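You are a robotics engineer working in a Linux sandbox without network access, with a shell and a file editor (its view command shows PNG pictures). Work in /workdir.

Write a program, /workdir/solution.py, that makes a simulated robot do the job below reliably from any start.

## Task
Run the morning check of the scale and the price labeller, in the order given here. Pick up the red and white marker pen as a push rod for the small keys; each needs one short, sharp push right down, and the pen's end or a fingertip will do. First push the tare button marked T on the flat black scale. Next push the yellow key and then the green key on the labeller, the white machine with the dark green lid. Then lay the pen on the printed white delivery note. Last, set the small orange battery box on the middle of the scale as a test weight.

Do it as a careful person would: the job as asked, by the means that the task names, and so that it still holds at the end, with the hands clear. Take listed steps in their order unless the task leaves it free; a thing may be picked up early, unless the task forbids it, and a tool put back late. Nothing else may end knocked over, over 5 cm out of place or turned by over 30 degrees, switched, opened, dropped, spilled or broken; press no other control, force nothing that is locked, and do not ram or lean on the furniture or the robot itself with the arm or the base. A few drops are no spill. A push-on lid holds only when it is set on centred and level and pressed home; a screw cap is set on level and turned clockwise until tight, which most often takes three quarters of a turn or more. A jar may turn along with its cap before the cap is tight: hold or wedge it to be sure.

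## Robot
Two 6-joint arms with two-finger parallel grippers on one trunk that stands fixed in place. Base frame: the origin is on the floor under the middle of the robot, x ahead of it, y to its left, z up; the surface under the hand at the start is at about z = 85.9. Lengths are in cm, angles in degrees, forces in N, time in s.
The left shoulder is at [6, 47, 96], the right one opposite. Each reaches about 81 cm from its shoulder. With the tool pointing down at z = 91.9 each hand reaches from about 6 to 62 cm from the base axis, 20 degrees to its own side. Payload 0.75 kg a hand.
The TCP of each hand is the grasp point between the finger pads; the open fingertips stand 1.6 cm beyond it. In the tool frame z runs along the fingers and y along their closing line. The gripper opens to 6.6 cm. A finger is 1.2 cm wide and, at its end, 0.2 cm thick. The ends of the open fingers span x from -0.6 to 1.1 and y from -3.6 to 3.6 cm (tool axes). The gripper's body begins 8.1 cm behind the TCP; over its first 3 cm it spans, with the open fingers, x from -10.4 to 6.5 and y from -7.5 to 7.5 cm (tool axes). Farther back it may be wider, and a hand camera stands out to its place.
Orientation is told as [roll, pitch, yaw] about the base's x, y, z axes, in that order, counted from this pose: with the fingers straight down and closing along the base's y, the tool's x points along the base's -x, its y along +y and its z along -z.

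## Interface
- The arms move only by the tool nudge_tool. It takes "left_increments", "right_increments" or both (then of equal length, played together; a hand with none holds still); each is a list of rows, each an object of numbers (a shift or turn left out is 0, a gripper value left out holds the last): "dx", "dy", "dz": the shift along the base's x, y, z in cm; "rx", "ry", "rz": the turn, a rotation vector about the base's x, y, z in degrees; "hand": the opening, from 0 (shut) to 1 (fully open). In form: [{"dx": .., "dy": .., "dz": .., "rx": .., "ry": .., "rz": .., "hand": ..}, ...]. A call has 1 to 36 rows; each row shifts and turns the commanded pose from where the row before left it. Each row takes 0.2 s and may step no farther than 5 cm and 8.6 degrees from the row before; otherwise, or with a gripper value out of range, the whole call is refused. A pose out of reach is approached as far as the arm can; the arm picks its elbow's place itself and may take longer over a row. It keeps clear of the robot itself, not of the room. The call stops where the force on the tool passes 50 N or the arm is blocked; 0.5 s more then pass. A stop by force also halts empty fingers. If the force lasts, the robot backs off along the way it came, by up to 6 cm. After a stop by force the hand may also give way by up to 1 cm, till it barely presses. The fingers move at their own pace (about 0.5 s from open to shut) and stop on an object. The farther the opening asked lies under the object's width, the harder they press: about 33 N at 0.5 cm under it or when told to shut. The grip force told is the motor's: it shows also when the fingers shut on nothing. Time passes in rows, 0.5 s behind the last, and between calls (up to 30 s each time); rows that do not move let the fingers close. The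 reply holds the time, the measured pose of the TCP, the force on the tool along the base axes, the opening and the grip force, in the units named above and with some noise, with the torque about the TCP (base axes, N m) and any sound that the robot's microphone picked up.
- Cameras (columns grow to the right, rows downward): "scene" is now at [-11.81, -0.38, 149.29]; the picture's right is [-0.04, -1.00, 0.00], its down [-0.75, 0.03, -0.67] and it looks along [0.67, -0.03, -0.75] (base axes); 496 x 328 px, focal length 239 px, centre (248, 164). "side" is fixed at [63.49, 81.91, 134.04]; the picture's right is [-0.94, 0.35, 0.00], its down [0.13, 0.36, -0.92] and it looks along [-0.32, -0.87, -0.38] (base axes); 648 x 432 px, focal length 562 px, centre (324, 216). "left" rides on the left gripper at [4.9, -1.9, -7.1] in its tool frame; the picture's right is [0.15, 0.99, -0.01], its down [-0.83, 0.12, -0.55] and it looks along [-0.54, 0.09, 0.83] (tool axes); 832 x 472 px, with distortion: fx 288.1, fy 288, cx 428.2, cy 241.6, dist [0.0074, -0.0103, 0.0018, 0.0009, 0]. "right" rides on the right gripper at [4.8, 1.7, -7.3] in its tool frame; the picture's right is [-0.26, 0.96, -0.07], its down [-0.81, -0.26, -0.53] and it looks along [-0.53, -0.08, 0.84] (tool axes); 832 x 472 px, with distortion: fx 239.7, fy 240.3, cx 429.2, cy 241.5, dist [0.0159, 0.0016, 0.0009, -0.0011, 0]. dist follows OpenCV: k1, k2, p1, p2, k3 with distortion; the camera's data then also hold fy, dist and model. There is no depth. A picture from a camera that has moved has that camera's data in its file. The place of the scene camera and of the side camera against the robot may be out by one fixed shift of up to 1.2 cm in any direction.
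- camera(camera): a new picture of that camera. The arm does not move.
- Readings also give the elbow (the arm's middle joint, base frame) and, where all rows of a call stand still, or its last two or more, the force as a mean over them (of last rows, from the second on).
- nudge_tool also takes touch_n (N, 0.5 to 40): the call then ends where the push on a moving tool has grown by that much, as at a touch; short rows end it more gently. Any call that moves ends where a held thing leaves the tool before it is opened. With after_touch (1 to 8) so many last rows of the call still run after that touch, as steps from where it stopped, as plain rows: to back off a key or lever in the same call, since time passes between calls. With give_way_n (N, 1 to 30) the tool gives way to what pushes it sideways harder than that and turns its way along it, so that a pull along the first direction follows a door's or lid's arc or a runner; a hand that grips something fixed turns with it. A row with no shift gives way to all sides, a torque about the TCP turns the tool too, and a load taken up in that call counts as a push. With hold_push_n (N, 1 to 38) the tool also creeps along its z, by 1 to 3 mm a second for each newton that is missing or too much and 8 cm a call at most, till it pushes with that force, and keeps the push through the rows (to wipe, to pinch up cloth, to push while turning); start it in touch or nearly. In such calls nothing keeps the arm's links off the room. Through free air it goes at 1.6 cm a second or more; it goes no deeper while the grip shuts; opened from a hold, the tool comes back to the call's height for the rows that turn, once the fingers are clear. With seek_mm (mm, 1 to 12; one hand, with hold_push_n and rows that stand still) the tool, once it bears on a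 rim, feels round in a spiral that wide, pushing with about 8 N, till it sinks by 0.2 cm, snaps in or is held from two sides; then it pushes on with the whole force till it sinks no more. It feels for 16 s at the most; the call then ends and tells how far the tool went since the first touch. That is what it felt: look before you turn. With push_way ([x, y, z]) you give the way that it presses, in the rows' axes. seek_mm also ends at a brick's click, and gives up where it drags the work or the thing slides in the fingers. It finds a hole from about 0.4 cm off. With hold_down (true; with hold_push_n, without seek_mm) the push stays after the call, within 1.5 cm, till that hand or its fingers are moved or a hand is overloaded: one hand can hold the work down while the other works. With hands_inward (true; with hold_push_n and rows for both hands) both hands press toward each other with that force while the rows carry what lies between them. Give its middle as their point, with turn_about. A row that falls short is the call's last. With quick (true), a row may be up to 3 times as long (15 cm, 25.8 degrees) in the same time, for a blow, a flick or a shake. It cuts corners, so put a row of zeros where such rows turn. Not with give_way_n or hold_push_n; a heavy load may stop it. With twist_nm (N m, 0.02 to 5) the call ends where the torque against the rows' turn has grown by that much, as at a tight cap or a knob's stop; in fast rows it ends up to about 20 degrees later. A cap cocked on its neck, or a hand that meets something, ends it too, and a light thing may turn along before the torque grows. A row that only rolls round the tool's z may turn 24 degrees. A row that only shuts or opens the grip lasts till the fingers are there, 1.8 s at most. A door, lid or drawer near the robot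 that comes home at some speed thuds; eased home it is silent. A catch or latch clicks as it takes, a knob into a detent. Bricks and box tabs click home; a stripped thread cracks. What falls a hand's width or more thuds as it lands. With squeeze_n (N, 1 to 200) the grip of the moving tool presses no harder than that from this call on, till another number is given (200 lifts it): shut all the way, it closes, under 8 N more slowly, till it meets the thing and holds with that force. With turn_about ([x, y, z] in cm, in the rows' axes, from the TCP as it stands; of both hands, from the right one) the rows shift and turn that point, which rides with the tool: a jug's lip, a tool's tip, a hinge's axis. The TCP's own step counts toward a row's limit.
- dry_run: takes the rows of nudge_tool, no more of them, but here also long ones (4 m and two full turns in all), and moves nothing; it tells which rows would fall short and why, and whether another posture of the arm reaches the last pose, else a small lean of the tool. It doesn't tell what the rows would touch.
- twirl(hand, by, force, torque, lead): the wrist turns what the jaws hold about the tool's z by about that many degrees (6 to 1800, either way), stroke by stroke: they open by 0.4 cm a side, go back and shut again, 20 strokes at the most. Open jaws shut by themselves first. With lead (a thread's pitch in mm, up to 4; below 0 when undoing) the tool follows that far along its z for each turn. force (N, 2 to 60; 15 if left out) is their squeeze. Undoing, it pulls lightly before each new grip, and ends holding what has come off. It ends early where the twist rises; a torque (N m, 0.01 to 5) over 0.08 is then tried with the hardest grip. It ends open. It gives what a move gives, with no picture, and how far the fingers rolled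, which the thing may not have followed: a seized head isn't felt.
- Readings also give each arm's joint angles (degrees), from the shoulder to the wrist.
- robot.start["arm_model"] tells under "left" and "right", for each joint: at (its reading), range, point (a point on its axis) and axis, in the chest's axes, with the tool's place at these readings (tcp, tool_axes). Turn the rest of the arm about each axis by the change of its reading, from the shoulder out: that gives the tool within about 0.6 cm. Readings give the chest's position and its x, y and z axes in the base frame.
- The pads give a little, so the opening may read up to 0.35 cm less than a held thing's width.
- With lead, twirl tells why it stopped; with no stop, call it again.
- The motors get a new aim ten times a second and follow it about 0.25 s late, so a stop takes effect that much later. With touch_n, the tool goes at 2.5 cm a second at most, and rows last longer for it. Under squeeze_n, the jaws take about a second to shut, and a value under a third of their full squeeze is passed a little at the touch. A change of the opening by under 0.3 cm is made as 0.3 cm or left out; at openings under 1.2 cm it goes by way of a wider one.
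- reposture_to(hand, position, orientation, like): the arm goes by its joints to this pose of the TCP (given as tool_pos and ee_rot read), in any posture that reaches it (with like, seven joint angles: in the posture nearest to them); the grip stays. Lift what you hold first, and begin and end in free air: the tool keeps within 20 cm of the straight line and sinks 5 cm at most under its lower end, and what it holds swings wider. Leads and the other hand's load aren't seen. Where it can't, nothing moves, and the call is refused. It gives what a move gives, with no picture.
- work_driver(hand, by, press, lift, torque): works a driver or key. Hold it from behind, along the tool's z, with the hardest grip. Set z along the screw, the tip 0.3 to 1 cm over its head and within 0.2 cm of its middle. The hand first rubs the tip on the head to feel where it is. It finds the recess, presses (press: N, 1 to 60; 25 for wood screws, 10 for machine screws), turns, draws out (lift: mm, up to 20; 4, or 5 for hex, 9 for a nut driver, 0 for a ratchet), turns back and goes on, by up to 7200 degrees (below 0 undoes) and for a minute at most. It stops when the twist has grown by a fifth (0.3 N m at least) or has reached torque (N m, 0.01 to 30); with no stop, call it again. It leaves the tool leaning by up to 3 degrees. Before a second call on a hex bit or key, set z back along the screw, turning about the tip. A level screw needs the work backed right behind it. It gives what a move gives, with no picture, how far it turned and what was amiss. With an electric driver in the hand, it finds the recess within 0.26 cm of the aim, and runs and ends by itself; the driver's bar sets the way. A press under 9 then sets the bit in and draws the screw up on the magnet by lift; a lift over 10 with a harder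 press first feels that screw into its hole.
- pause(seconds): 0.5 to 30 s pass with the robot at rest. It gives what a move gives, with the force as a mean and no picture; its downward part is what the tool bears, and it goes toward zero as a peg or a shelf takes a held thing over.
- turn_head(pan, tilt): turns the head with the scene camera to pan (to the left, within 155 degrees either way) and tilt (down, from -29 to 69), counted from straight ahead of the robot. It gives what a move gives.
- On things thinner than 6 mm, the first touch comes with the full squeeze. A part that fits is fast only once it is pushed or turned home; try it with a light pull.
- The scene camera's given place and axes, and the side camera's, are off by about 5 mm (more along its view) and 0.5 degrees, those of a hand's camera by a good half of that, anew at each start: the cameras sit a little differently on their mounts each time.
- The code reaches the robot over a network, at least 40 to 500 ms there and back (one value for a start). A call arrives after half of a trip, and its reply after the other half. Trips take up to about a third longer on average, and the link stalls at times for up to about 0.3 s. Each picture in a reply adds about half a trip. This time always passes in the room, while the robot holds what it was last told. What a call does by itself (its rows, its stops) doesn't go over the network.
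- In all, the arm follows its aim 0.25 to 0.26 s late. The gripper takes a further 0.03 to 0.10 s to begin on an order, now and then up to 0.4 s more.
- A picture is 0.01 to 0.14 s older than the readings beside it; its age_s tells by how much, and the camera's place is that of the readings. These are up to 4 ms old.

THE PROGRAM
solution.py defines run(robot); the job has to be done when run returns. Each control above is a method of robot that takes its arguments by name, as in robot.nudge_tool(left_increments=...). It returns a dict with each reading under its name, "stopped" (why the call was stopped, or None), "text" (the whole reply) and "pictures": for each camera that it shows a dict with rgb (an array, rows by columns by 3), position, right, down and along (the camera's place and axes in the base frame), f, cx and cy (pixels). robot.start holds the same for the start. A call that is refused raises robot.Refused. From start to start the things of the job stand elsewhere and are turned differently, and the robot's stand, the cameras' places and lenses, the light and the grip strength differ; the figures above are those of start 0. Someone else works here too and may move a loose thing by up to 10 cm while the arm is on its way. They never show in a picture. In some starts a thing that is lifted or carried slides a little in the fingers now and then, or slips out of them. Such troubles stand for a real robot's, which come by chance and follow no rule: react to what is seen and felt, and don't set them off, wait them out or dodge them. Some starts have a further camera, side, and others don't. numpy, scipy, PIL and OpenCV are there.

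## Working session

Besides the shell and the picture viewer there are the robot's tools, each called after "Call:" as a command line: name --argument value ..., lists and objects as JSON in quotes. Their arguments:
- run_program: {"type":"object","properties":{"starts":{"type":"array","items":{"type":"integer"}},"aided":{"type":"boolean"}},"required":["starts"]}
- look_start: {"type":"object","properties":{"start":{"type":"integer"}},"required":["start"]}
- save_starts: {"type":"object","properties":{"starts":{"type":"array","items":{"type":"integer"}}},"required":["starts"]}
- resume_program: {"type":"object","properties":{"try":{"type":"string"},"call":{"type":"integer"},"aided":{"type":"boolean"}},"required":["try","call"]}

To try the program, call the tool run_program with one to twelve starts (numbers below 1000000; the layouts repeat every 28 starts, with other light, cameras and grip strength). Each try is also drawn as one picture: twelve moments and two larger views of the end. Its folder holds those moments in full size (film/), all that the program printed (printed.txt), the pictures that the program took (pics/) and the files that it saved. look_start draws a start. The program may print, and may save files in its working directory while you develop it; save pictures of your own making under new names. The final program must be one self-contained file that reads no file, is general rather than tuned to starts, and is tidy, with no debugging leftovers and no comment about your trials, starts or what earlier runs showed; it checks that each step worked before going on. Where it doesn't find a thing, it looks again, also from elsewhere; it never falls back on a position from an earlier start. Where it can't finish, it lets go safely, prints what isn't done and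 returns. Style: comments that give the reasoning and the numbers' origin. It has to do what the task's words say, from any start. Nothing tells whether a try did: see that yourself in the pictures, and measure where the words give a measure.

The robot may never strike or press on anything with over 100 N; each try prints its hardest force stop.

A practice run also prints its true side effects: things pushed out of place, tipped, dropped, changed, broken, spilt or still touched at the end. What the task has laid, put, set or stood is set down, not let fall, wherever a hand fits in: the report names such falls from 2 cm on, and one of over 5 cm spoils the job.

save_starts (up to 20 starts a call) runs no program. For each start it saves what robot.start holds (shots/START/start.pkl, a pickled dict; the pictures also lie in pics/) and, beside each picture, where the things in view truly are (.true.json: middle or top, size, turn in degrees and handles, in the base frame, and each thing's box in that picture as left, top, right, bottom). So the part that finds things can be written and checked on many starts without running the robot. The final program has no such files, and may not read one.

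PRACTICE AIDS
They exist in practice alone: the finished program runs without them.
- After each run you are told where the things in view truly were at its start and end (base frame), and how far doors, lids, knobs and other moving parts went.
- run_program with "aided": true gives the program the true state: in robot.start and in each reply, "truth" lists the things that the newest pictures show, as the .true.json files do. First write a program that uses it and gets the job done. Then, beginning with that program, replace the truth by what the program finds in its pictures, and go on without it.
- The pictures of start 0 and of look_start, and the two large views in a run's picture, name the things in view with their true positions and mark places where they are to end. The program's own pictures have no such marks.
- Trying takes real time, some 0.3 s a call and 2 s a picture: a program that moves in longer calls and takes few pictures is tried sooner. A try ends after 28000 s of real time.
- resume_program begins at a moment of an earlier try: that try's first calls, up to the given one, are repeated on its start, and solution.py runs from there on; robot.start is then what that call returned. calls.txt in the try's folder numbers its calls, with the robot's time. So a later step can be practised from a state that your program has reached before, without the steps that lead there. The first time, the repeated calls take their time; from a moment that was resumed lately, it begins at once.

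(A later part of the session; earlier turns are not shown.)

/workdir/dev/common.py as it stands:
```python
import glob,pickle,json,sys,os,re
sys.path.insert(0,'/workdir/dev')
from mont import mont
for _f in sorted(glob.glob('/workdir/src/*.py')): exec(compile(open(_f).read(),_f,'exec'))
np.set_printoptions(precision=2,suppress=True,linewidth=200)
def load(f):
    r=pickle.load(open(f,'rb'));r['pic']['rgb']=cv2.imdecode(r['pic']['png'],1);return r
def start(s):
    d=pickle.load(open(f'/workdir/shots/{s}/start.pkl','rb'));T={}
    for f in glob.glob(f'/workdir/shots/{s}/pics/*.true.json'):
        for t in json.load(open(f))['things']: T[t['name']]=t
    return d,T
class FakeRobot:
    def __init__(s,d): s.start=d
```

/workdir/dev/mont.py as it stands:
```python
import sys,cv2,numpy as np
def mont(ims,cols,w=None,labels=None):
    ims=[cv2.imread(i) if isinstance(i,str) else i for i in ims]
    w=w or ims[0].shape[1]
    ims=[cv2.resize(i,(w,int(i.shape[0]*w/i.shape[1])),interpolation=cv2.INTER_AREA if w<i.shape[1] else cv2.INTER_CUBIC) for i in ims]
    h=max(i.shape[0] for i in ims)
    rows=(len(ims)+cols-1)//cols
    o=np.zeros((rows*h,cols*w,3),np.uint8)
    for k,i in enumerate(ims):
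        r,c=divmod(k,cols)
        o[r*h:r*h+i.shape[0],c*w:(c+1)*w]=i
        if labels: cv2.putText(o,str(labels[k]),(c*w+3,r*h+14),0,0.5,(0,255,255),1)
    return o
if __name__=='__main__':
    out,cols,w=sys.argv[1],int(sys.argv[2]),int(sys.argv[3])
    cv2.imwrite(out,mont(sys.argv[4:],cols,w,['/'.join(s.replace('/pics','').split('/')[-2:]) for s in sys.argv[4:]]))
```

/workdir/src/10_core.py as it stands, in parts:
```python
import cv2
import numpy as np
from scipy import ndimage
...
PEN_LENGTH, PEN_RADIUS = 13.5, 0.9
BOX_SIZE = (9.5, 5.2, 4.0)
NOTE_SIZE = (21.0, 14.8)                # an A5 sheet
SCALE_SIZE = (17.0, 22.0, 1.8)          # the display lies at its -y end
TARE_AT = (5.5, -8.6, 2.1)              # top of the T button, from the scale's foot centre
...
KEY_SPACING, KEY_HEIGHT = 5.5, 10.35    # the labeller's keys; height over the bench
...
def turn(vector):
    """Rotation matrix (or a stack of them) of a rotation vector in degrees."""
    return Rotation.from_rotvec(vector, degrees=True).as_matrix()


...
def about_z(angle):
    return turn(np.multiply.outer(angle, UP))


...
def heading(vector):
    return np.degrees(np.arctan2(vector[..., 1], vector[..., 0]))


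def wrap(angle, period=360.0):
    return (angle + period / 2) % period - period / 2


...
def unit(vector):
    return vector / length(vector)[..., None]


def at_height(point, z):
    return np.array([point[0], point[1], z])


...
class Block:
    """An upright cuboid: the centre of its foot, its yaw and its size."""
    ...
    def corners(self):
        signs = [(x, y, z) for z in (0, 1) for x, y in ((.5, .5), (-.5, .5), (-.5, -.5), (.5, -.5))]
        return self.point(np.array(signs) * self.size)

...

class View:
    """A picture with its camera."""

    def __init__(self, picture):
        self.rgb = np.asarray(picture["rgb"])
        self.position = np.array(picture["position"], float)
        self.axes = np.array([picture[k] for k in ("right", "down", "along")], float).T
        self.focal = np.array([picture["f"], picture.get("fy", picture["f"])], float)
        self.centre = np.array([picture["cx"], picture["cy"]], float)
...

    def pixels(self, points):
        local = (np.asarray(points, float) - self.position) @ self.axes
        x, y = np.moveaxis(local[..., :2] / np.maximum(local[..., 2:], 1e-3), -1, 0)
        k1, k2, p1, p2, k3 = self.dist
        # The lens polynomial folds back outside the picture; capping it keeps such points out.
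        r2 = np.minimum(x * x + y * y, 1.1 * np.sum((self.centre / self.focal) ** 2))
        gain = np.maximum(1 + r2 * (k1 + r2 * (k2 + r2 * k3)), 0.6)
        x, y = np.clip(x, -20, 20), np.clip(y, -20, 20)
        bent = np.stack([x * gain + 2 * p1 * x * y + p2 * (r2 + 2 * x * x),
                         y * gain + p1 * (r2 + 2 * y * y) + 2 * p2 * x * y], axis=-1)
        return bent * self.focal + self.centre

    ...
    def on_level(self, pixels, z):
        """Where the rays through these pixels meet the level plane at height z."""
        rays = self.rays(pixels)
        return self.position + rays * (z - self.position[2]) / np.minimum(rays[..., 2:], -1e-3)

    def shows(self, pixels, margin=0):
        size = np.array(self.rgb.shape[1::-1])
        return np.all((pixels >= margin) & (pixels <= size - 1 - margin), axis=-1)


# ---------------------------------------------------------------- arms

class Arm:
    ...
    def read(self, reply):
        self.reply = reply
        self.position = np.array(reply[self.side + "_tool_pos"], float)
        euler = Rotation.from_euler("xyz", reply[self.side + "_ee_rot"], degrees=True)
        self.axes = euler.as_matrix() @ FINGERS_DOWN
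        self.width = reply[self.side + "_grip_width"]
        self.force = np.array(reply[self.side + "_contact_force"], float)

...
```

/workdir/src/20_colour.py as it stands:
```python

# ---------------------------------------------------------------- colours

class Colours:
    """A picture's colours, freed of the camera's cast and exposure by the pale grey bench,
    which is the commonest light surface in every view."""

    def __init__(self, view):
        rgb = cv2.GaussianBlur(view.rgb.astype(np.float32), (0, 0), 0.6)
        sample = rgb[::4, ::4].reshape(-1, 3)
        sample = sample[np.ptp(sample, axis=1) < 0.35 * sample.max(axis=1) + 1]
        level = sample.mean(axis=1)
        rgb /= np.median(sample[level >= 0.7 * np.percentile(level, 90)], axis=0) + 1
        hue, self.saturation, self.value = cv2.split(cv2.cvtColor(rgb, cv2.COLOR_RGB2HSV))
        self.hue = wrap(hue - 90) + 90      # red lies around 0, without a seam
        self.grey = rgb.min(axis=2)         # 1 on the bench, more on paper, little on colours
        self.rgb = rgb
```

View /workdir/dev/m1.png

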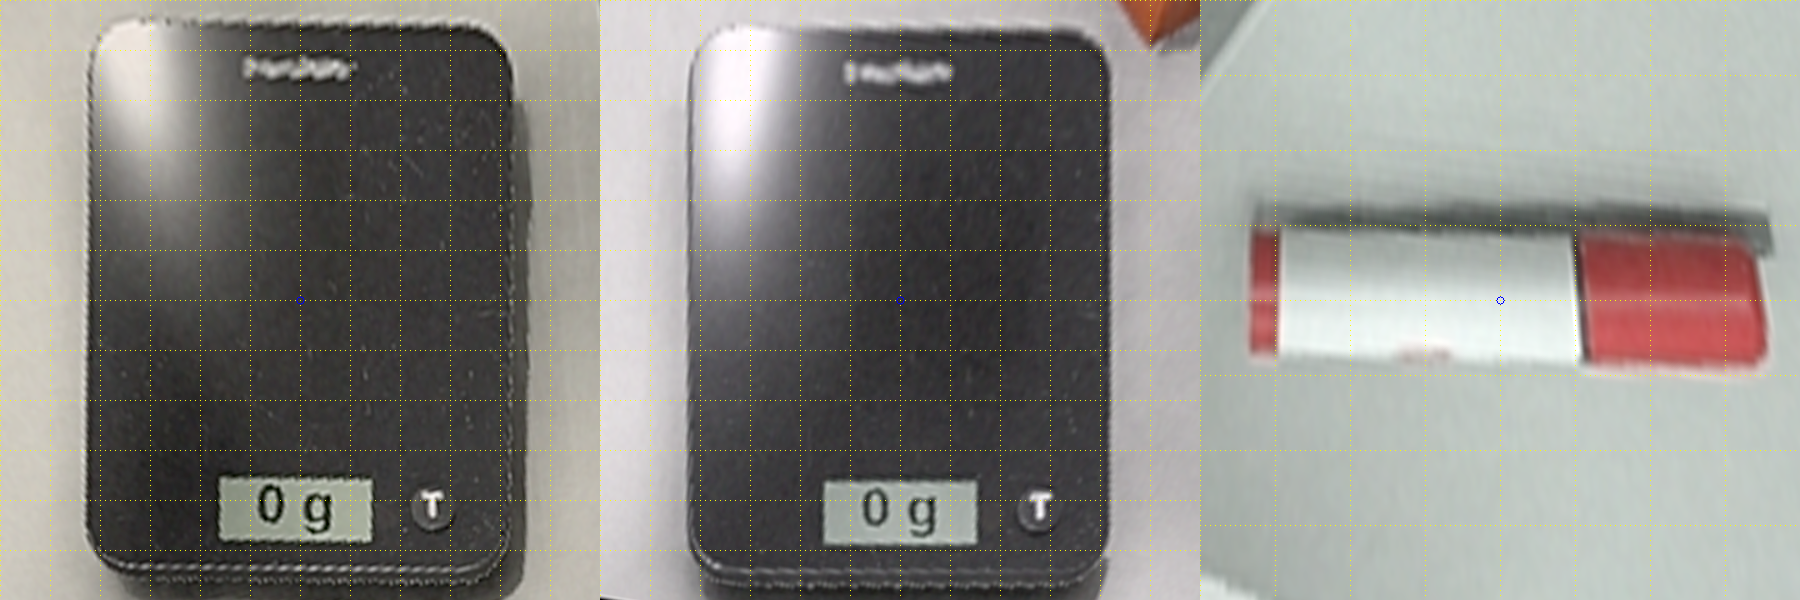

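```bash
cd /workdir; rm src/20_colour.py; python3 - <<'E'
s=open('src/10_core.py').read()
a=s.index("class View:");b=s.index("# ---------------------------------------------------------------- arms")
view=s[a:b];arms=s[b:]
open('src/10_core.py','w').write(s[:a].rstrip()+'\n')
open('src/40_arm.py','w').write('\n\n'+arms.rstrip()+'\n')
methods=view[view.index("    def pixels("):].rstrip()
open('src/20_view.py','w').write('''

# ---------------------------------------------------------------- pictures

def ramp(value, low, high):
    """A soft threshold: 0 at low, 1 at high."""
    return np.clip((value - low) / (high - low), 0, 1)


def disc(radius):
    return cv2.getStructuringElement(cv2.MORPH_ELLIPSE, (2 * int(radius) + 1,) * 2)


def morph(mask, operation, radius):
    return cv2.morphologyEx(mask.astype(np.uint8), operation, disc(radius)) > 0


class View:
    """A picture, its camera and its colours."""

    def __init__(self, picture):
        self.position = np.array(picture["position"], float)
        self.axes = np.array([picture[k] for k in ("right", "down", "along")], float).T
        self.focal = np.array([picture["f"], picture.get("fy", picture["f"])], float)
        self.centre = np.array([picture["cx"], picture["cy"]], float)
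        self.dist = np.array(picture.get("dist", np.zeros(5)), float)
        self.pivot = self.position

        # The pale grey bench is the commonest light surface in every view. Dividing by its
        # colour removes the camera's cast and exposure: the bench then reads 1, 1, 1.
        rgb = cv2.GaussianBlur(np.asarray(picture["rgb"], np.float32), (0, 0), 0.6) + 1
        sample = rgb[::4, ::4].reshape(-1, 3)
        tint = np.ptp(sample, axis=1) / sample.max(axis=1)
        sample = sample[tint <= max(0.35, np.median(tint))]
        level = sample.mean(axis=1)
        self.rgb = rgb / np.median(sample[level >= 0.7 * np.percentile(level, 90)], axis=0)
        hue, self.saturation, self.value = cv2.split(cv2.cvtColor(self.rgb, cv2.COLOR_RGB2HSV))
        self.hue = wrap(hue - 90) + 90      # no seam at red
        self.grey = self.rgb.min(axis=2)
        self.hidden = np.zeros(hue.shape, bool)

    def skewed(self, skew):
        """The same view with the hand turned by a small rotation about its TCP."""
        other, matrix = copy.copy(self), turn(skew)
        other.axes = matrix @ self.axes
        other.position = self.pivot + matrix @ (self.position - self.pivot)
        return other

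'''+methods+'''

    def pixels_per_cm(self, point):
        return self.focal[0] / max((point - self.position) @ self.axes[:, 2], 5.0)

    def silhouette(self, points):
        """The pixels covered by the convex body with these corners."""
        mask = np.zeros(self.hidden.shape, np.uint8)
        hull = cv2.convexHull(np.clip(self.pixels(points), -4000, 4000).round().astype(np.int32))
        return cv2.fillConvexPoly(mask, hull, 1) > 0

    def coloured(self, low, high, saturation=0.35):
        """How clearly each pixel has a hue in this range, from 0 to 1."""
        return (((self.hue > low) & (self.hue < high)) * ramp(self.value, 0.15, 0.25)
                * ramp(self.saturation, 0.7 * saturation, 1.3 * saturation))


class Plan:
    """A picture redrawn as seen from straight above, true to scale at the height z."""

    def __init__(self, view, z, area, step=0.4):
        self.step = step
        x, y = np.meshgrid(np.arange(area[0], area[1], step), np.arange(area[2], area[3], step),
                           indexing="ij")
        self.points = np.stack([x, y, np.full_like(x, z)], axis=-1)
        self.pixels = view.pixels(self.points).astype(np.float32)
        self.seen = view.shows(self.pixels)
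        self.seen &= self.layer(view.hidden) < 0.5

    def layer(self, image, unseen=0.4):
        redrawn = cv2.remap(image.astype(np.float32), self.pixels, None, cv2.INTER_LINEAR)
        return np.where(self.seen, redrawn, np.float32(unseen))

    def match(self, parts, yaws):
        """Finds the place and yaw at which a pattern fits best; returns (score, point, yaw).

        Each part is a layer and the rectangles (x, y, half length, half width, in the
        pattern's frame) in which it should be 1. The score is the product of the parts'
        means, so every part has to be there."""
        reach = max(np.hypot(abs(x) + a, abs(y) + b) for _, boxes in parts for x, y, a, b in boxes)
        ticks = np.arange(-np.ceil(reach / self.step), np.ceil(reach / self.step) + 1) * self.step
        grid = np.stack(np.meshgrid(ticks, ticks, indexing="ij"), axis=-1)
        best = (-1.0, None, None)
        for yaw in yaws:
            local = grid @ about_z(yaw)[:2, :2]
            score = 1.0
            for layer, boxes in parts:
                kernel = sum(ramp((a, b) - np.abs(local - (x, y)), -self.step / 2, self.step / 2)
                             .prod(axis=-1) for x, y, a, b in boxes)
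                score = score * cv2.filter2D(layer, -1, (kernel / kernel.sum()).astype(np.float32),
                                             borderType=cv2.BORDER_CONSTANT)
            cell = np.unravel_index(np.argmax(score), score.shape)
            if score[cell] > best[0]:
                best = (float(score[cell]), self.points[cell], yaw)
        return best


def frame_around(size, offset, width):
    """Four rectangles that run round a size[0] x size[1] outline, offset outwards."""
    a, b = size[0] / 2 + offset, size[1] / 2 + offset
    return [(a, 0, width / 2, b - 1.5), (-a, 0, width / 2, b - 1.5),
            (0, b, a - 1.5, width / 2), (0, -b, a - 1.5, width / 2)]


def area_around(point, radius):
    return (point[0] - radius, point[0] + radius, point[1] - radius, point[1] + radius)


def blob_at(view, mask, points, margin):
    """The patch of the mask that best covers the body with these corners, or None."""
    scale = view.pixels_per_cm(points.mean(axis=0))
    near = cv2.distanceTransform(np.uint8(~view.silhouette(points)), cv2.DIST_L2, 3) / scale
    labels, count = ndimage.label(mask & ~view.hidden & (near < 2 * margin))
    overlap = np.bincount(labels[near < margin], minlength=count + 1)[1:]
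    return labels == np.argmax(overlap) + 1 if count and overlap.max() >= 4 else None


def outline_of(view, blob):
    """Up to 48 pixels on a convex thing's own edge. Dents from print or glare, and the
    stretches where a finger or the picture's border cuts it off, are left out."""
    if blob is None:
        return np.zeros((0, 2))
    edge = np.vstack(cv2.findContours(np.uint8(blob), cv2.RETR_EXTERNAL, cv2.CHAIN_APPROX_NONE)[0])
    edge = edge[:, 0]
    keep = ((outside_hull(edge, edge) > -2.0) & view.shows(edge, 3)
            & ~morph(view.hidden, cv2.MORPH_DILATE, 3)[edge[:, 1], edge[:, 0]])
    edge = edge[keep].astype(float)
    return edge[::len(edge) // 48 + 1]


def outside_hull(corners, pixels):
    """Signed distance of pixels from the convex hull of the corners."""
    hull = corners[cv2.convexHull(corners.astype(np.float32), returnPoints=False)[:, 0]]
    side = np.roll(hull, -1, axis=0) - hull
    normal = unit(np.stack([side[:, 1], -side[:, 0]], axis=-1) + 1e-9)
    return (pixels @ normal.T - np.sum(hull * normal, axis=1)).max(axis=1)


def fit_outlines(guess, sightings, skew=None, height_doubt=1.0):
    """Fits a thing's place to its outlines; returns (block, skew, share of outline that fits).

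    A sighting is (view, corners of a convex part in the thing's frame, outline pixels).
    For hand cameras the skew, the 2 to 6 degrees by which the hand is truly turned against
    its readings, is fitted too, starting from the one given. The place found is then the
    one to which the *readings* have to be steered, whatever their own offset."""
    doubt = np.array([30, 30, height_doubt, 90, 0.02] + ([] if skew is None else [3.0] * 3))

    def placed(x):
        return Block(guess.foot + x[:3], guess.yaw + x[3], guess.size)

    def misses(x):
        block = placed(x)
        # Edge pixels lie half a pixel inside the true edge.
        return [outside_hull((view if skew is None else view.skewed(x[5:]))
                             .pixels(block.point(part * (1 + x[4]))), outline) + 0.5
                for view, part, outline in sightings if len(outline)]

    def residuals(x, tolerance):
        # Pixels along one edge err together, so an outline counts as ten measurements at
        # most. The logarithm keeps stray pixels from pulling.
        return np.concatenate([np.sign(m) * tolerance * np.sqrt(
            np.log1p((m / tolerance) ** 2) * min(1, 10 / len(m))) for m in misses(x)] + [x / doubt])

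    x = np.zeros(len(doubt))
    x[5:] = 0 if skew is None else skew
    if not misses(x):
        return guess, skew, 0.0
    for tolerance in (8.0, 1.5):
        x = least_squares(residuals, x, args=(tolerance,), x_scale=np.minimum(doubt, 3),
                          ftol=1e-4, max_nfev=30).x
    return placed(x), x[5:], float(np.mean(np.abs(np.concatenate(misses(x))) < 2.5))
''')
s=open('src/10_core.py').read().replace("import cv2\n","import copy\n\nimport cv2\n",1)
open('src/10_core.py','w').write(s)
E
cat > src/30_things.py <<'E'


# ---------------------------------------------------------------- finding the things
# Each spot_ function searches an area of one picture and returns a Block or None. Each
# _outlines function gives the sightings with which fit_outlines refines that Block.

RED_TO_ORANGE = (-25, 32)   # hues: the pen's red lies near 0 and the box near 18, each +-8
YELLOW, GREEN = (32, 65), (95, 165)


def ring(radius, count=16):
    angles = np.linspace(0, 2 * np.pi, count, endpoint=False)
    return radius * np.stack([np.cos(angles), np.sin(angles)], axis=-1)


def spot_pen(view, bench, area):
    """A long red cap, a white barrel and a short red plug, with no red beside or beyond."""
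    plan = Plan(view, bench + PEN_RADIUS, area)
    red = plan.layer(view.coloured(*RED_TO_ORANGE, saturation=0.3))
    white = plan.layer(ramp(view.grey, 0.4, 0.7))
    score, point, yaw = plan.match(
        [(red, [(4.4, 0, 2.3, 0.7)]), (0.3 + 0.7 * red, [(-6.35, 0, 0.4, 0.6)]),
         (white, [(-2.0, 0, 3.6, 0.6)]), (1 - red, [(7.8, 0, 0.5, 0.8), (-7.8, 0, 0.5, 0.8)]),
         (1 - red, [(4.4, 1.8, 2.3, 0.4), (4.4, -1.8, 2.3, 0.4)])], range(0, 360, 5))
    debug("pen", score)
    if score > 0.2:
        return Block(at_height(point, bench), yaw, (PEN_LENGTH, 2 * PEN_RADIUS, 2 * PEN_RADIUS))
    return None


def pen_outlines(view, pen):
    red = view.coloured(*RED_TO_ORANGE) > 0.5
    sightings = []
    for sections in (((2.05, 0.92), (6.3, 0.88), (6.75, 0.55)), ((-6.75, 0.8), (-5.95, 0.85))):
        part = np.array([(x, y, z + PEN_RADIUS) for x, radius in sections for y, z in ring(radius)])
        sightings.append((view, part, outline_of(view, blob_at(view, red, pen.point(part), 0.6))))
    return sightings


def spot_note(view, bench, area):
    """The paper is only a fifth lighter than the bench and shadows are stronger than that,
    so it is found by the step in brightness along its edges."""
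    plan = Plan(view, bench, area)
    grey = cv2.morphologyEx(plan.layer(view.grey, 0), cv2.MORPH_CLOSE, disc(1))
    plain = np.float32(morph(grey > 0.6, cv2.MORPH_ERODE, 1))
    surround = (cv2.GaussianBlur(grey * plain, (0, 0), 4) + 1e-4) / (
        cv2.GaussianBlur(plain, (0, 0), 4) + 1e-4)
    contrast = cv2.GaussianBlur(plain * (grey / surround - 1), (0, 0), 0.7)
    lighter, darker = (np.where(plain > 0, ramp(sign * contrast, 0.005, 0.025), np.float32(0.35))
                       for sign in (1, -1))
    score, point, yaw = plan.match([(lighter, frame_around(NOTE_SIZE, -0.7, 0.8)),
                                    (darker, frame_around(NOTE_SIZE, 0.7, 0.8))], range(0, 180, 3))
    debug("note", score)
    return Block(point, yaw, (*NOTE_SIZE, 0)) if score > 0.36 else None


def spot_scale(view, bench, area):
    """A black slab on the light bench, with a light display at one end."""
    plan = Plan(view, bench + SCALE_SIZE[2], area)
    light = plan.layer(ramp(view.value, 0.4, 0.6), 0.5)
    score, point, yaw = plan.match(
        [(1 - light, frame_around(SCALE_SIZE, -0.6, 0.8)), (1 - light, [(0, 0.5, 7, 7)]),
         (light, frame_around(SCALE_SIZE, 1.8, 3.0)), (light, [(0, TARE_AT[1], 3.0, 1.3)])],
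        range(0, 360, 4))
    debug("scale", score)
    return Block(at_height(point, bench), yaw, SCALE_SIZE) if score > 0.12 else None


def scale_outlines(view, scale):
    """The slab with its 2 cm corners, the 6.1 x 2.6 cm display and the letter T."""
    half = np.array(SCALE_SIZE[:2]) / 2 - 2.0
    slab = np.array([(*(np.sign(p) * half + p), z) for p in ring(2.0, 24) + 1e-6 for z in (0.6, 1.7)])
    display = Block((0, TARE_AT[1], SCALE_SIZE[2]), 0, (6.1, 2.6, 0)).corners()[:4]
    letter = np.array([(-0.4, 0.45, 0), (0.4, 0.45, 0), (0.4, 0.28, 0), (0.1, -0.45, 0),
                       (-0.1, -0.45, 0), (-0.4, 0.28, 0)]) + TARE_AT
    sightings = [(view, slab, outline_of(view, blob_at(view, view.value < 0.45, scale.point(slab), 0.8)))]
    for part, margin in ((display, 0.4), (letter, 0.5)):
        # Light print on black: the threshold lies midway between the two, as found on the spot.
        near = morph(view.silhouette(scale.point(part)), cv2.MORPH_DILATE,
                     0.8 * view.pixels_per_cm(scale.point(part[0])))
        if near.any():
            dark, light = np.percentile(view.value[near], (20, 99))
            if light - dark > 0.25:
                blob = blob_at(view, view.value > (dark + light) / 2, scale.point(part), margin)
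                sightings.append((view, part, outline_of(view, blob)))
    return sightings


def spot_keys(view, bench, area):
    """The labeller's white ledge with its two keys, in front of the dark lid. The Block's
    foot lies midway under the keys, the yellow one at -y, and its x runs into the machine."""
    plan = Plan(view, bench + KEY_HEIGHT, area, 0.3)
    # From afar the green key's white lettering washes it out to a faint tint.
    yellow, green = (plan.layer(view.coloured(*hues, saturation=least), 0.2)
                     for hues, least in ((YELLOW, 0.3), (GREEN, 0.1)))
    light = plan.layer(ramp(view.grey, 0.4, 0.65), 0.5)
    score, point, yaw = plan.match(
        [(yellow, [(0, -KEY_SPACING / 2, 1, 1)]), (0.2 + 0.8 * green, [(0, KEY_SPACING / 2, 1, 1)]),
         (light, [(-0.5, 0, 1.2, 0.8)]), (1 - light, [(7.5, 0, 4.5, 5)])], range(-60, 61, 3))
    debug("keys", score)
    return Block(at_height(point, bench), yaw, (4.4, 10.6, KEY_HEIGHT)) if score > 0.15 else None


def key_outlines(view, keys):
    sightings = []
    for hues, side in ((YELLOW, -1), (GREEN, 1)):
        part = np.array([(x, y + side * KEY_SPACING / 2, KEY_HEIGHT - drop)
                         for x, y in ring(1.2, 24) for drop in (0, 0.3)])
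        colour = morph(view.coloured(*hues) > 0.5, cv2.MORPH_CLOSE, 3)
        sightings.append((view, part, outline_of(view, blob_at(view, colour, keys.point(part), 1.0))))
    return sightings


def orange_blobs(view, near):
    """Warm patches, closed over the box's white edges and lettering."""
    warm = view.coloured(*RED_TO_ORANGE) > 0.5
    return morph(warm, cv2.MORPH_CLOSE, max(1, 0.2 * view.pixels_per_cm(near)))


def without_pen(view, blob):
    """Takes out a pen cap that touches the box in the picture: it is the redder by far."""
    warm = blob & (view.saturation > 0.35)
    redder = warm & (view.hue < np.median(view.hue[warm if warm.any() else blob]) - 9)
    labels, count = ndimage.label(morph(blob & ~morph(redder, cv2.MORPH_OPEN, 1), cv2.MORPH_OPEN, 1))
    return labels == np.argmax(np.bincount(labels.ravel())[1:]) + 1 if count else blob


def spot_box(view, bench, area):
    """The orange patch whose outline is that of the box, lying on any of its faces."""
    middle = np.array([(area[0] + area[1]) / 2, (area[2] + area[3]) / 2, bench])
    labels, _ = ndimage.label(orange_blobs(view, middle))
    a, b, c = BOX_SIZE
    best, best_score = None, 0.55
    for label in np.flatnonzero(np.bincount(labels.ravel()) > 60)[1:]:
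        blob = without_pen(view, labels == label)
        hull = cv2.convexHull(cv2.findNonZero(np.uint8(blob)))
        footprint = view.on_level(hull[:, 0], bench + c / 2)
        x, y = footprint.mean(axis=0)[:2]
        # The largest face has 49 cm2; a slanting view adds the sides and a finger hides some.
        if not (area[0] < x < area[1] and area[2] < y < area[3]
                and 25 < cv2.contourArea(np.float32(footprint[:, :2])) < 190):
            continue
        outline = outline_of(view, blob)
        filled = cv2.fillConvexPoly(np.zeros(blob.shape, np.uint8), hull, 1) > 0
        # The orange bottles lie in a grey tote and the box in the open.
        around = morph(filled, cv2.MORPH_DILATE, 2 * view.pixels_per_cm(footprint[0])) & ~filled
        in_open = 0.75 + 0.25 * np.mean((view.grey[around] > 0.7) | view.hidden[around])
        for size, handicap in (((a, b, c), 0), ((a, c, b), 0.04), ((b, c, a), 0.06)):
            for yaw in (0, 60, 120):
                guess = Block((x, y, bench), yaw, size)
                box = fit_outlines(guess, [(view, guess.local(guess.corners()), outline)])[0]
                drawn = view.silhouette(box.corners())
                overlap = (drawn & filled & ~view.hidden).sum() / (
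                    ((drawn | filled) & ~view.hidden).sum() + 1)
                score = overlap * in_open - handicap - 0.02 * abs(box.foot[2] - bench)
                if score > best_score:
                    best, best_score = box, score
    debug("box", best_score)
    return best


def box_outlines(view, box):
    blob = blob_at(view, orange_blobs(view, box.foot), box.corners(), 1.0)
    outline = outline_of(view, None if blob is None else without_pen(view, blob))
    return [(view, box.local(box.corners()), outline)]


SCORES = {}


def debug(name, value):
    SCORES[name] = value
E
cat > dev/t2.py <<'E'
exec(open('/workdir/dev/common.py').read())
import time
AREA=(12,92,-52,68)
def tr(T):
    Y,G=(np.array(T[k]['centre']) for k in('clear key','print key'))
    o={k:(np.array(T[n]['centre']),T[n]['yaw']) for k,n in(('pen','marker pen'),('note','delivery note'),('scale','kitchen scale'),('box','battery box'))}
    o['keys']=((Y+G)/2,heading(G-Y)-90);return o
if __name__=='__main__':
  for f in sorted(glob.glob(sys.argv[1])):
    r=load(f);v=View(r['pic']);T=tr(r['truth']);o=f.split('/')[1][4:];t0=time.time()
    for k,fn,per in(('pen',spot_pen,360),('note',spot_note,180),('scale',spot_scale,360),('keys',spot_keys,360),('box',spot_box,180)):
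        b=fn(v,86,AREA);o+=f' |{k} {SCORES[k]:.2f} '
        o+='MISS' if b is None else '%.1f,%.1f,%.0f'%(*(b.foot-T[k][0])[:2],wrap(b.yaw-T[k][1],per))
    print(o,b and b.size[2],'%.1fs'%(time.time()-t0))
E
python3 dev/t2.py 'runs/007*/v001.pkl'
```

```text
start1 |pen 0.56 0.7,-0.5,-3 |note 0.88 1.0,-0.7,0 |scale 0.83 0.6,-1.4,1 |keys 0.63 1.5,-1.2,0 |box 0.90 1.4,-0.9,-0 4.0 2.7s
start11 |pen 0.25 4.4,-7.9,-170 |note 0.84 -0.8,-0.7,1 |scale 0.78 -1.4,-0.9,2 |keys 0.61 -1.1,-0.8,0 |box 0.89 -0.7,-1.0,-2 4.0 2.8s
start14 |pen 0.66 0.2,-0.1,0 |note 0.89 0.3,-0.0,-1 |scale 0.82 0.1,0.1,2 |keys 0.79 0.3,0.0,1 |box 0.81 0.4,0.1,1 4.0 2.7s
start15 |pen 0.45 1.1,1.2,-2 |note 0.76 1.2,0.5,1 |scale 0.84 0.7,-0.1,1 |keys 0.82 1.2,0.1,0 |box 0.92 0.9,0.4,1 4.0 2.9s
start19 |pen 0.58 -0.2,0.2,-2 |note 0.81 -0.4,0.1,0 |scale 0.74 -0.4,0.2,-1 |keys 0.65 -0.6,0.4,1 |box 0.86 0.2,0.3,-1 4.0 2.8s
start22 |pen 0.49 -0.8,1.4,2 |note 0.94 -0.9,1.3,0 |scale 0.75 -1.3,1.7,0 |keys 0.88 -1.9,1.8,0 |box 0.90 -1.0,1.4,-1 4.0 2.9s
start24 |pen 0.36 44.9,-86.6,166 |note 0.91 -0.3,0.2,-1 |scale 0.76 -0.1,0.8,2 |keys 0.82 -0.5,0.8,4 |box 0.87 0.6,0.5,-1 4.0 2.8s
start26 |pen 0.77 -0.3,-1.4,-2 |note 0.86 -0.2,-1.3,-1 |scale 0.81 -0.4,-1.3,0 |keys 0.67 -0.2,-1.1,-0 |box 0.86 -0.2,-1.3,-0 4.0 2.7s
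start3 |pen 0.68 -1.2,-0.0,-1 |note 0.94 -1.5,-0.2,-1 |scale 0.72 -1.1,0.3,2 |keys 0.51 -1.7,0.4,1 |box 0.88 -0.5,0.1,2 4.0 2.8s
start6 |pen 0.55 0.6,0.9,0 |note 0.91 0.2,0.6,-1 |scale 0.82 -0.2,1.1,2 |keys 0.83 -0.3,1.0,2 |box 0.89 0.7,0.9,3 4.0 2.8s
start7 |pen 0.58 -2.3,-8.5,-180 |note 0.61 2.8,-0.7,-1 |scale 0.80 1.7,-2.2,3 |keys 0.69 3.0,-1.8,-1 |box 0.94 1.5,-1.1,-1 4.0 2.5s
start9 |pen 0.45 44.1,-75.4,140 |note 0.81 1.6,0.1,-1 |scale 0.80 0.8,-0.5,0 |keys 0.58 1.5,-0.8,2 |box 0.86 1.5,-0.2,-1 4.0 2.7s
```

```bash
cd /workdir; python3 - <<'E'
s=open('src/30_things.py').read()
a=s.index("    red = plan.layer(view.coloured(*RED_TO_ORANGE, saturation=0.3))");b=s.index('    debug("pen"')
s=s[:a]+'''    # The plug is a few pixels across from afar, so a faint tint has to do for it.
    red, tinted = (plan.layer(view.coloured(*RED_TO_ORANGE, least) * ramp(view.hue, 24, 12))
                   for least in (0.3, 0.16))
    white = plan.layer(ramp(view.grey, 0.4, 0.8))
    score, point, yaw = plan.match(
        [(red, [(4.4, 0, 2.3, 0.7)]), (0.08 + 0.92 * tinted, [(-6.35, 0, 0.4, 0.6)]),
         (white, [(-2.0, 0, 3.6, 0.6)]), (1 - red, [(7.8, 0, 0.5, 0.8), (-7.8, 0, 0.5, 0.8)]),
         (1 - red, [(4.4, 1.8, 2.3, 0.4), (4.4, -1.8, 2.3, 0.4)])], range(0, 360, 5))
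'''+s[b:]
s=s.replace('''SCORES = {}''','''class BenchMap:
    """Where the bench is bare, and where something tall (the tote, a carton) may stand."""

    TALL = 12.5     # the tote and the bulb carton are 11 and 11.5 cm high

    def __init__(self, view, bench, low_things):
        self.bench = bench
        self.plan = Plan(view, bench, (10, 95, -55, 85), 0.5)
        # Bare bench is light, colourless and smooth; the arms' shadows on it are smooth too.
        shade = cv2.GaussianBlur(np.log(view.grey), (0, 0), 0.8)
        steps = cv2.morphologyEx(shade, cv2.MORPH_GRADIENT, disc(1))
        light = (view.grey > 0.6) & (view.saturation < 0.2)
        marked = ~light | (steps > max(0.03, 3.5 * np.median(steps[light])))
        self.bare = self.plan.layer(~morph(marked, cv2.MORPH_CLOSE, 3), 0) > 0.5
        for thing in low_things:
            marked &= ~morph(view.silhouette(thing.corners()), cv2.MORPH_DILATE, 3)
        marked = morph(morph(marked, cv2.MORPH_CLOSE, 5), cv2.MORPH_OPEN, 2)
        # Something tall can stand only where the whole column above the spot is marked.
        column = np.mean([Plan(view, bench + z, (10, 95, -55, 85), 0.5).layer(marked, 0)
                          for z in np.linspace(0, 11, 12)], axis=0)
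        self.tall = morph(column > 0.88, cv2.MORPH_OPEN, 2)
        # The dark floor in front of the bench is marked as well, but is no obstacle.
        self.tall &= np.cumsum(morph(self.bare, cv2.MORPH_OPEN, 4), axis=0) > 0
        self.room = ndimage.distance_transform_edt(~self.tall) * self.plan.step

    def at(self, layer, points):
        cells = np.rint((points - self.plan.points[0, 0])[..., :2] / self.plan.step).astype(int)
        cells = np.clip(cells, 0, np.array(layer.shape) - 1)
        return layer[cells[..., 0], cells[..., 1]]

    def distance(self, points):
        above = np.maximum(points[..., 2] - self.bench - self.TALL, 0)
        return np.hypot(self.at(self.room, points), above)


SCORES = {}''')
open('src/30_things.py','w').write(s)
E
python3 dev/t2.py 'runs/007*/v001.pkl' | cut -d'|' -f1,2 | paste - - -
cat > dev/t3.py <<'E'
exec(open('/workdir/dev/t2.py').read().split("if __name__")[0])
ims=[];L=[]
for f in sorted(glob.glob(sys.argv[1])):
    r=load(f);v=View(r['pic'])
    low=[b for b in(fn(v,86,AREA) for fn in(spot_pen,spot_note,spot_scale,spot_box)) if b]
    M=BenchMap(v,86,low);im=np.dstack([M.plan.layer(v.rgb[...,k]) for k in(2,1,0)]);im=np.clip(im*180,0,255).astype(np.uint8)
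    im[M.bare,1]=220;im[M.tall,2]=255;ims.append(im[::-1,::-1].copy());L.append(f.split('/')[1])
cv2.imwrite('dev/m1.png',mont(ims,4,440,L))
E
python3 dev/t3.py 'runs/007*/v001.pkl'
```

```text
start1 |pen 0.68 1.1,-0.1,-3 	start11 |pen 0.28 -0.8,-0.7,0 	start14 |pen 0.79 0.2,0.3,0 
start15 |pen 0.75 1.1,1.2,-2 	start19 |pen 0.69 0.2,0.6,-2 	start22 |pen 0.62 -0.8,1.8,-3 
start24 |pen 0.61 0.1,-0.6,1 	start26 |pen 0.86 -0.3,-1.0,-2 	start3 |pen 0.83 -1.2,-0.0,-1 
start6 |pen 0.74 0.6,0.9,0 	start7 |pen 0.32 2.5,-0.5,0 	start9 |pen 0.39 -1.1,-2.6,-40 
```

View /workdir/dev/m1.png

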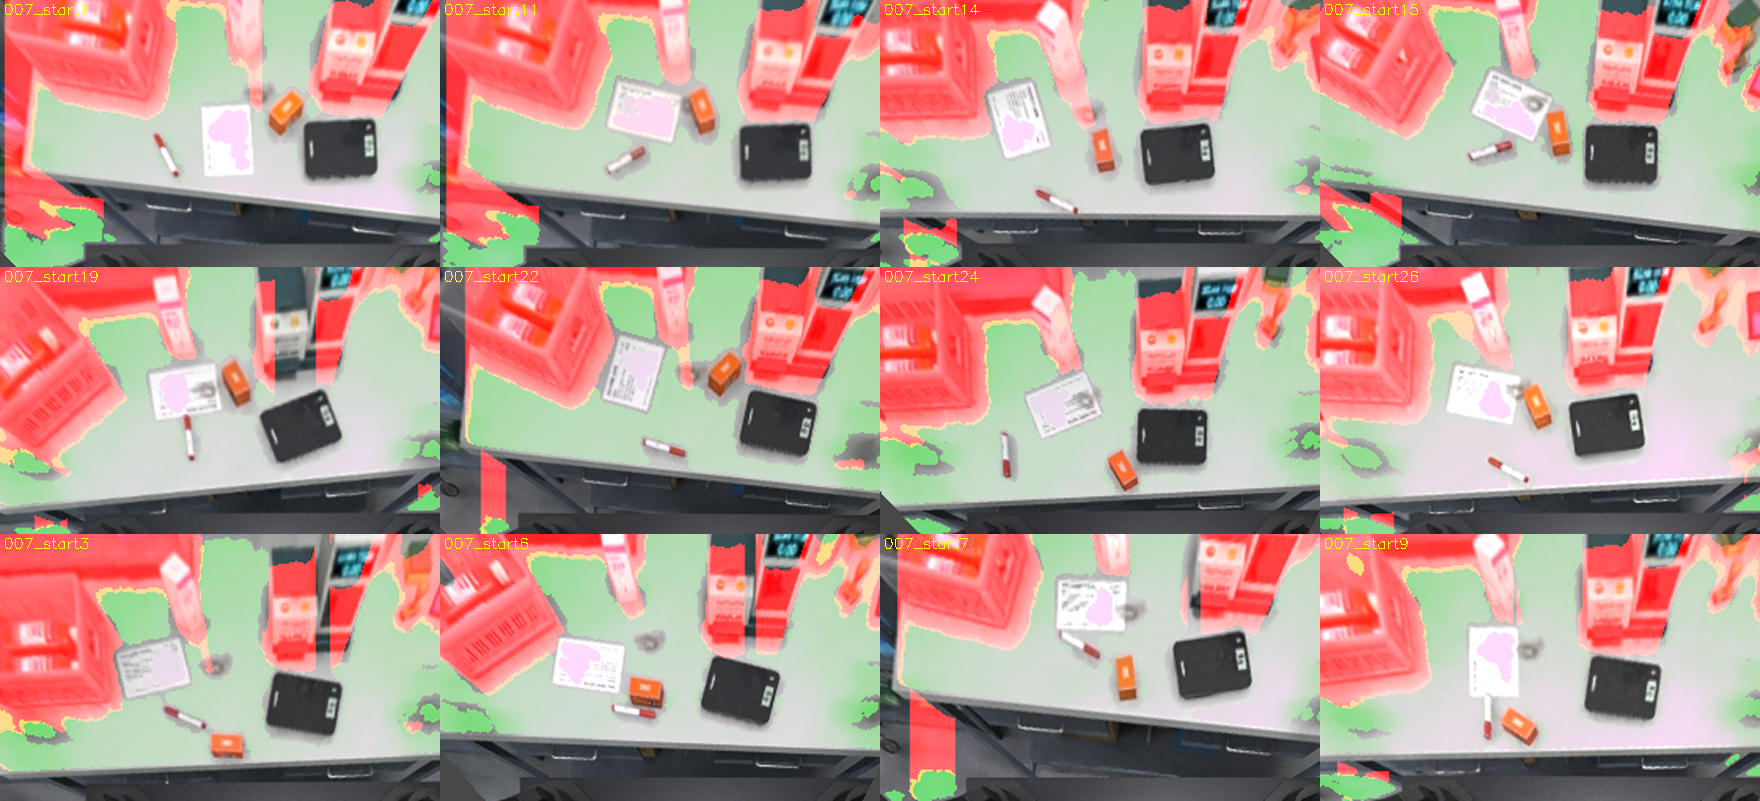

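```bash
cd /workdir; python3 - <<'E'
s=open('src/30_things.py').read()
a=s.index("    # The plug is a few pixels across");b=s.index('    debug("pen"')
s=s[:a]+'''    # The plug is a few pixels across from afar, so a faint tint has to do for it.
    red, tinted = (plan.layer(view.coloured(*RED_TO_ORANGE, least) * ramp(view.hue, 24, 12))
                   for least in (0.3, 0.13))
    # Whatever is warm and wider than the pen is the box or a bottle.
    wide = morph(plan.layer(orange_blobs(view, plan.points.mean(axis=(0, 1))), 0) > 0.5,
                 cv2.MORPH_CLOSE, 1)
    narrow = ~morph(morph(ndimage.binary_fill_holes(wide), cv2.MORPH_OPEN, 4), cv2.MORPH_DILATE, 3)
    white = plan.layer(ramp(view.grey, 0.3, 1.25), 0.55)
    score, point, yaw = plan.match(
        [(red * narrow, [(4.4, 0, 2.3, 0.7)]), (0.12 + 0.88 * tinted * narrow, [(-6.35, 0, 0.4, 0.6)]),
         (white, [(-2.0, 0, 3.6, 0.6)]), (1 - red * narrow, [(7.8, 0, 0.5, 0.8), (-7.8, 0, 0.5, 0.8)]),
         (1 - red * narrow, [(4.4, 1.6, 2.3, 0.5), (4.4, -1.6, 2.3, 0.5)])], range(0, 360, 5))
'''+s[b:]
s=s.replace("    if score > 0.2:\n        return Block(at_height(point, bench), yaw, (PEN","    if score > 0.09:\n        return Block(at_height(point, bench), yaw, (PEN")
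a=s.index("        light = (view.grey > 0.6) & (view.saturation < 0.2)");b=s.index("        self.room =")
s=s[:a]+'''        light = (view.grey > 0.45) & (view.saturation < 0.2)
        marked = ~light | (steps > max(0.05, 3.5 * np.median(steps[light])))
        labels, _ = ndimage.label(self.plan.layer(~morph(marked, cv2.MORPH_CLOSE, 3), 0) > 0.5)
        self.bare = labels == np.argmax(np.bincount(labels.ravel(), minlength=2)[1:]) + 1
        for thing in low_things:
            marked &= ~morph(view.silhouette(thing.corners()), cv2.MORPH_DILATE, 3)
        # Closing fills a carton's plain faces; eroding takes off the width of the edges' blur.
        marked = morph(morph(marked, cv2.MORPH_CLOSE, 4), cv2.MORPH_ERODE, 1)
        # Something tall can stand only where the whole column above the spot is marked.
        column = np.mean([Plan(view, bench + z, (10, 95, -55, 85), 0.5).layer(marked, 0)
                          for z in np.linspace(0, 11, 12)], axis=0)
        # The dark floor in front of the bench is marked as well, but is no obstacle.
        top = cv2.fillConvexPoly(np.zeros(labels.shape, np.uint8),
                                 cv2.convexHull(cv2.findNonZero(np.uint8(self.bare))), 1) > 0
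        self.tall = morph(column > 0.88, cv2.MORPH_OPEN, 1) & top
'''+s[b:]
open('src/30_things.py','w').write(s)
E
python3 dev/t2.py 'runs/007*/v001.pkl' | cut -d'|' -f1,2 | paste - - -
python3 dev/t3.py 'runs/007*/v001.pkl'
```

```text
start1 |pen 0.69 1.1,-0.1,-3 	start11 |pen 0.47 -0.8,-0.7,0 	start14 |pen 0.78 0.2,0.3,0 
start15 |pen 0.69 1.1,1.2,-2 	start19 |pen 0.69 0.2,0.6,-2 	start22 |pen 0.61 -0.8,1.8,2 
start24 |pen 0.63 0.1,-0.6,1 	start26 |pen 0.83 -0.3,-1.0,-2 	start3 |pen 0.79 -1.2,-0.0,-1 
start6 |pen 0.83 0.6,0.9,0 	start7 |pen 0.40 2.5,-0.5,0 	start9 |pen 0.21 1.7,-0.2,0 
```

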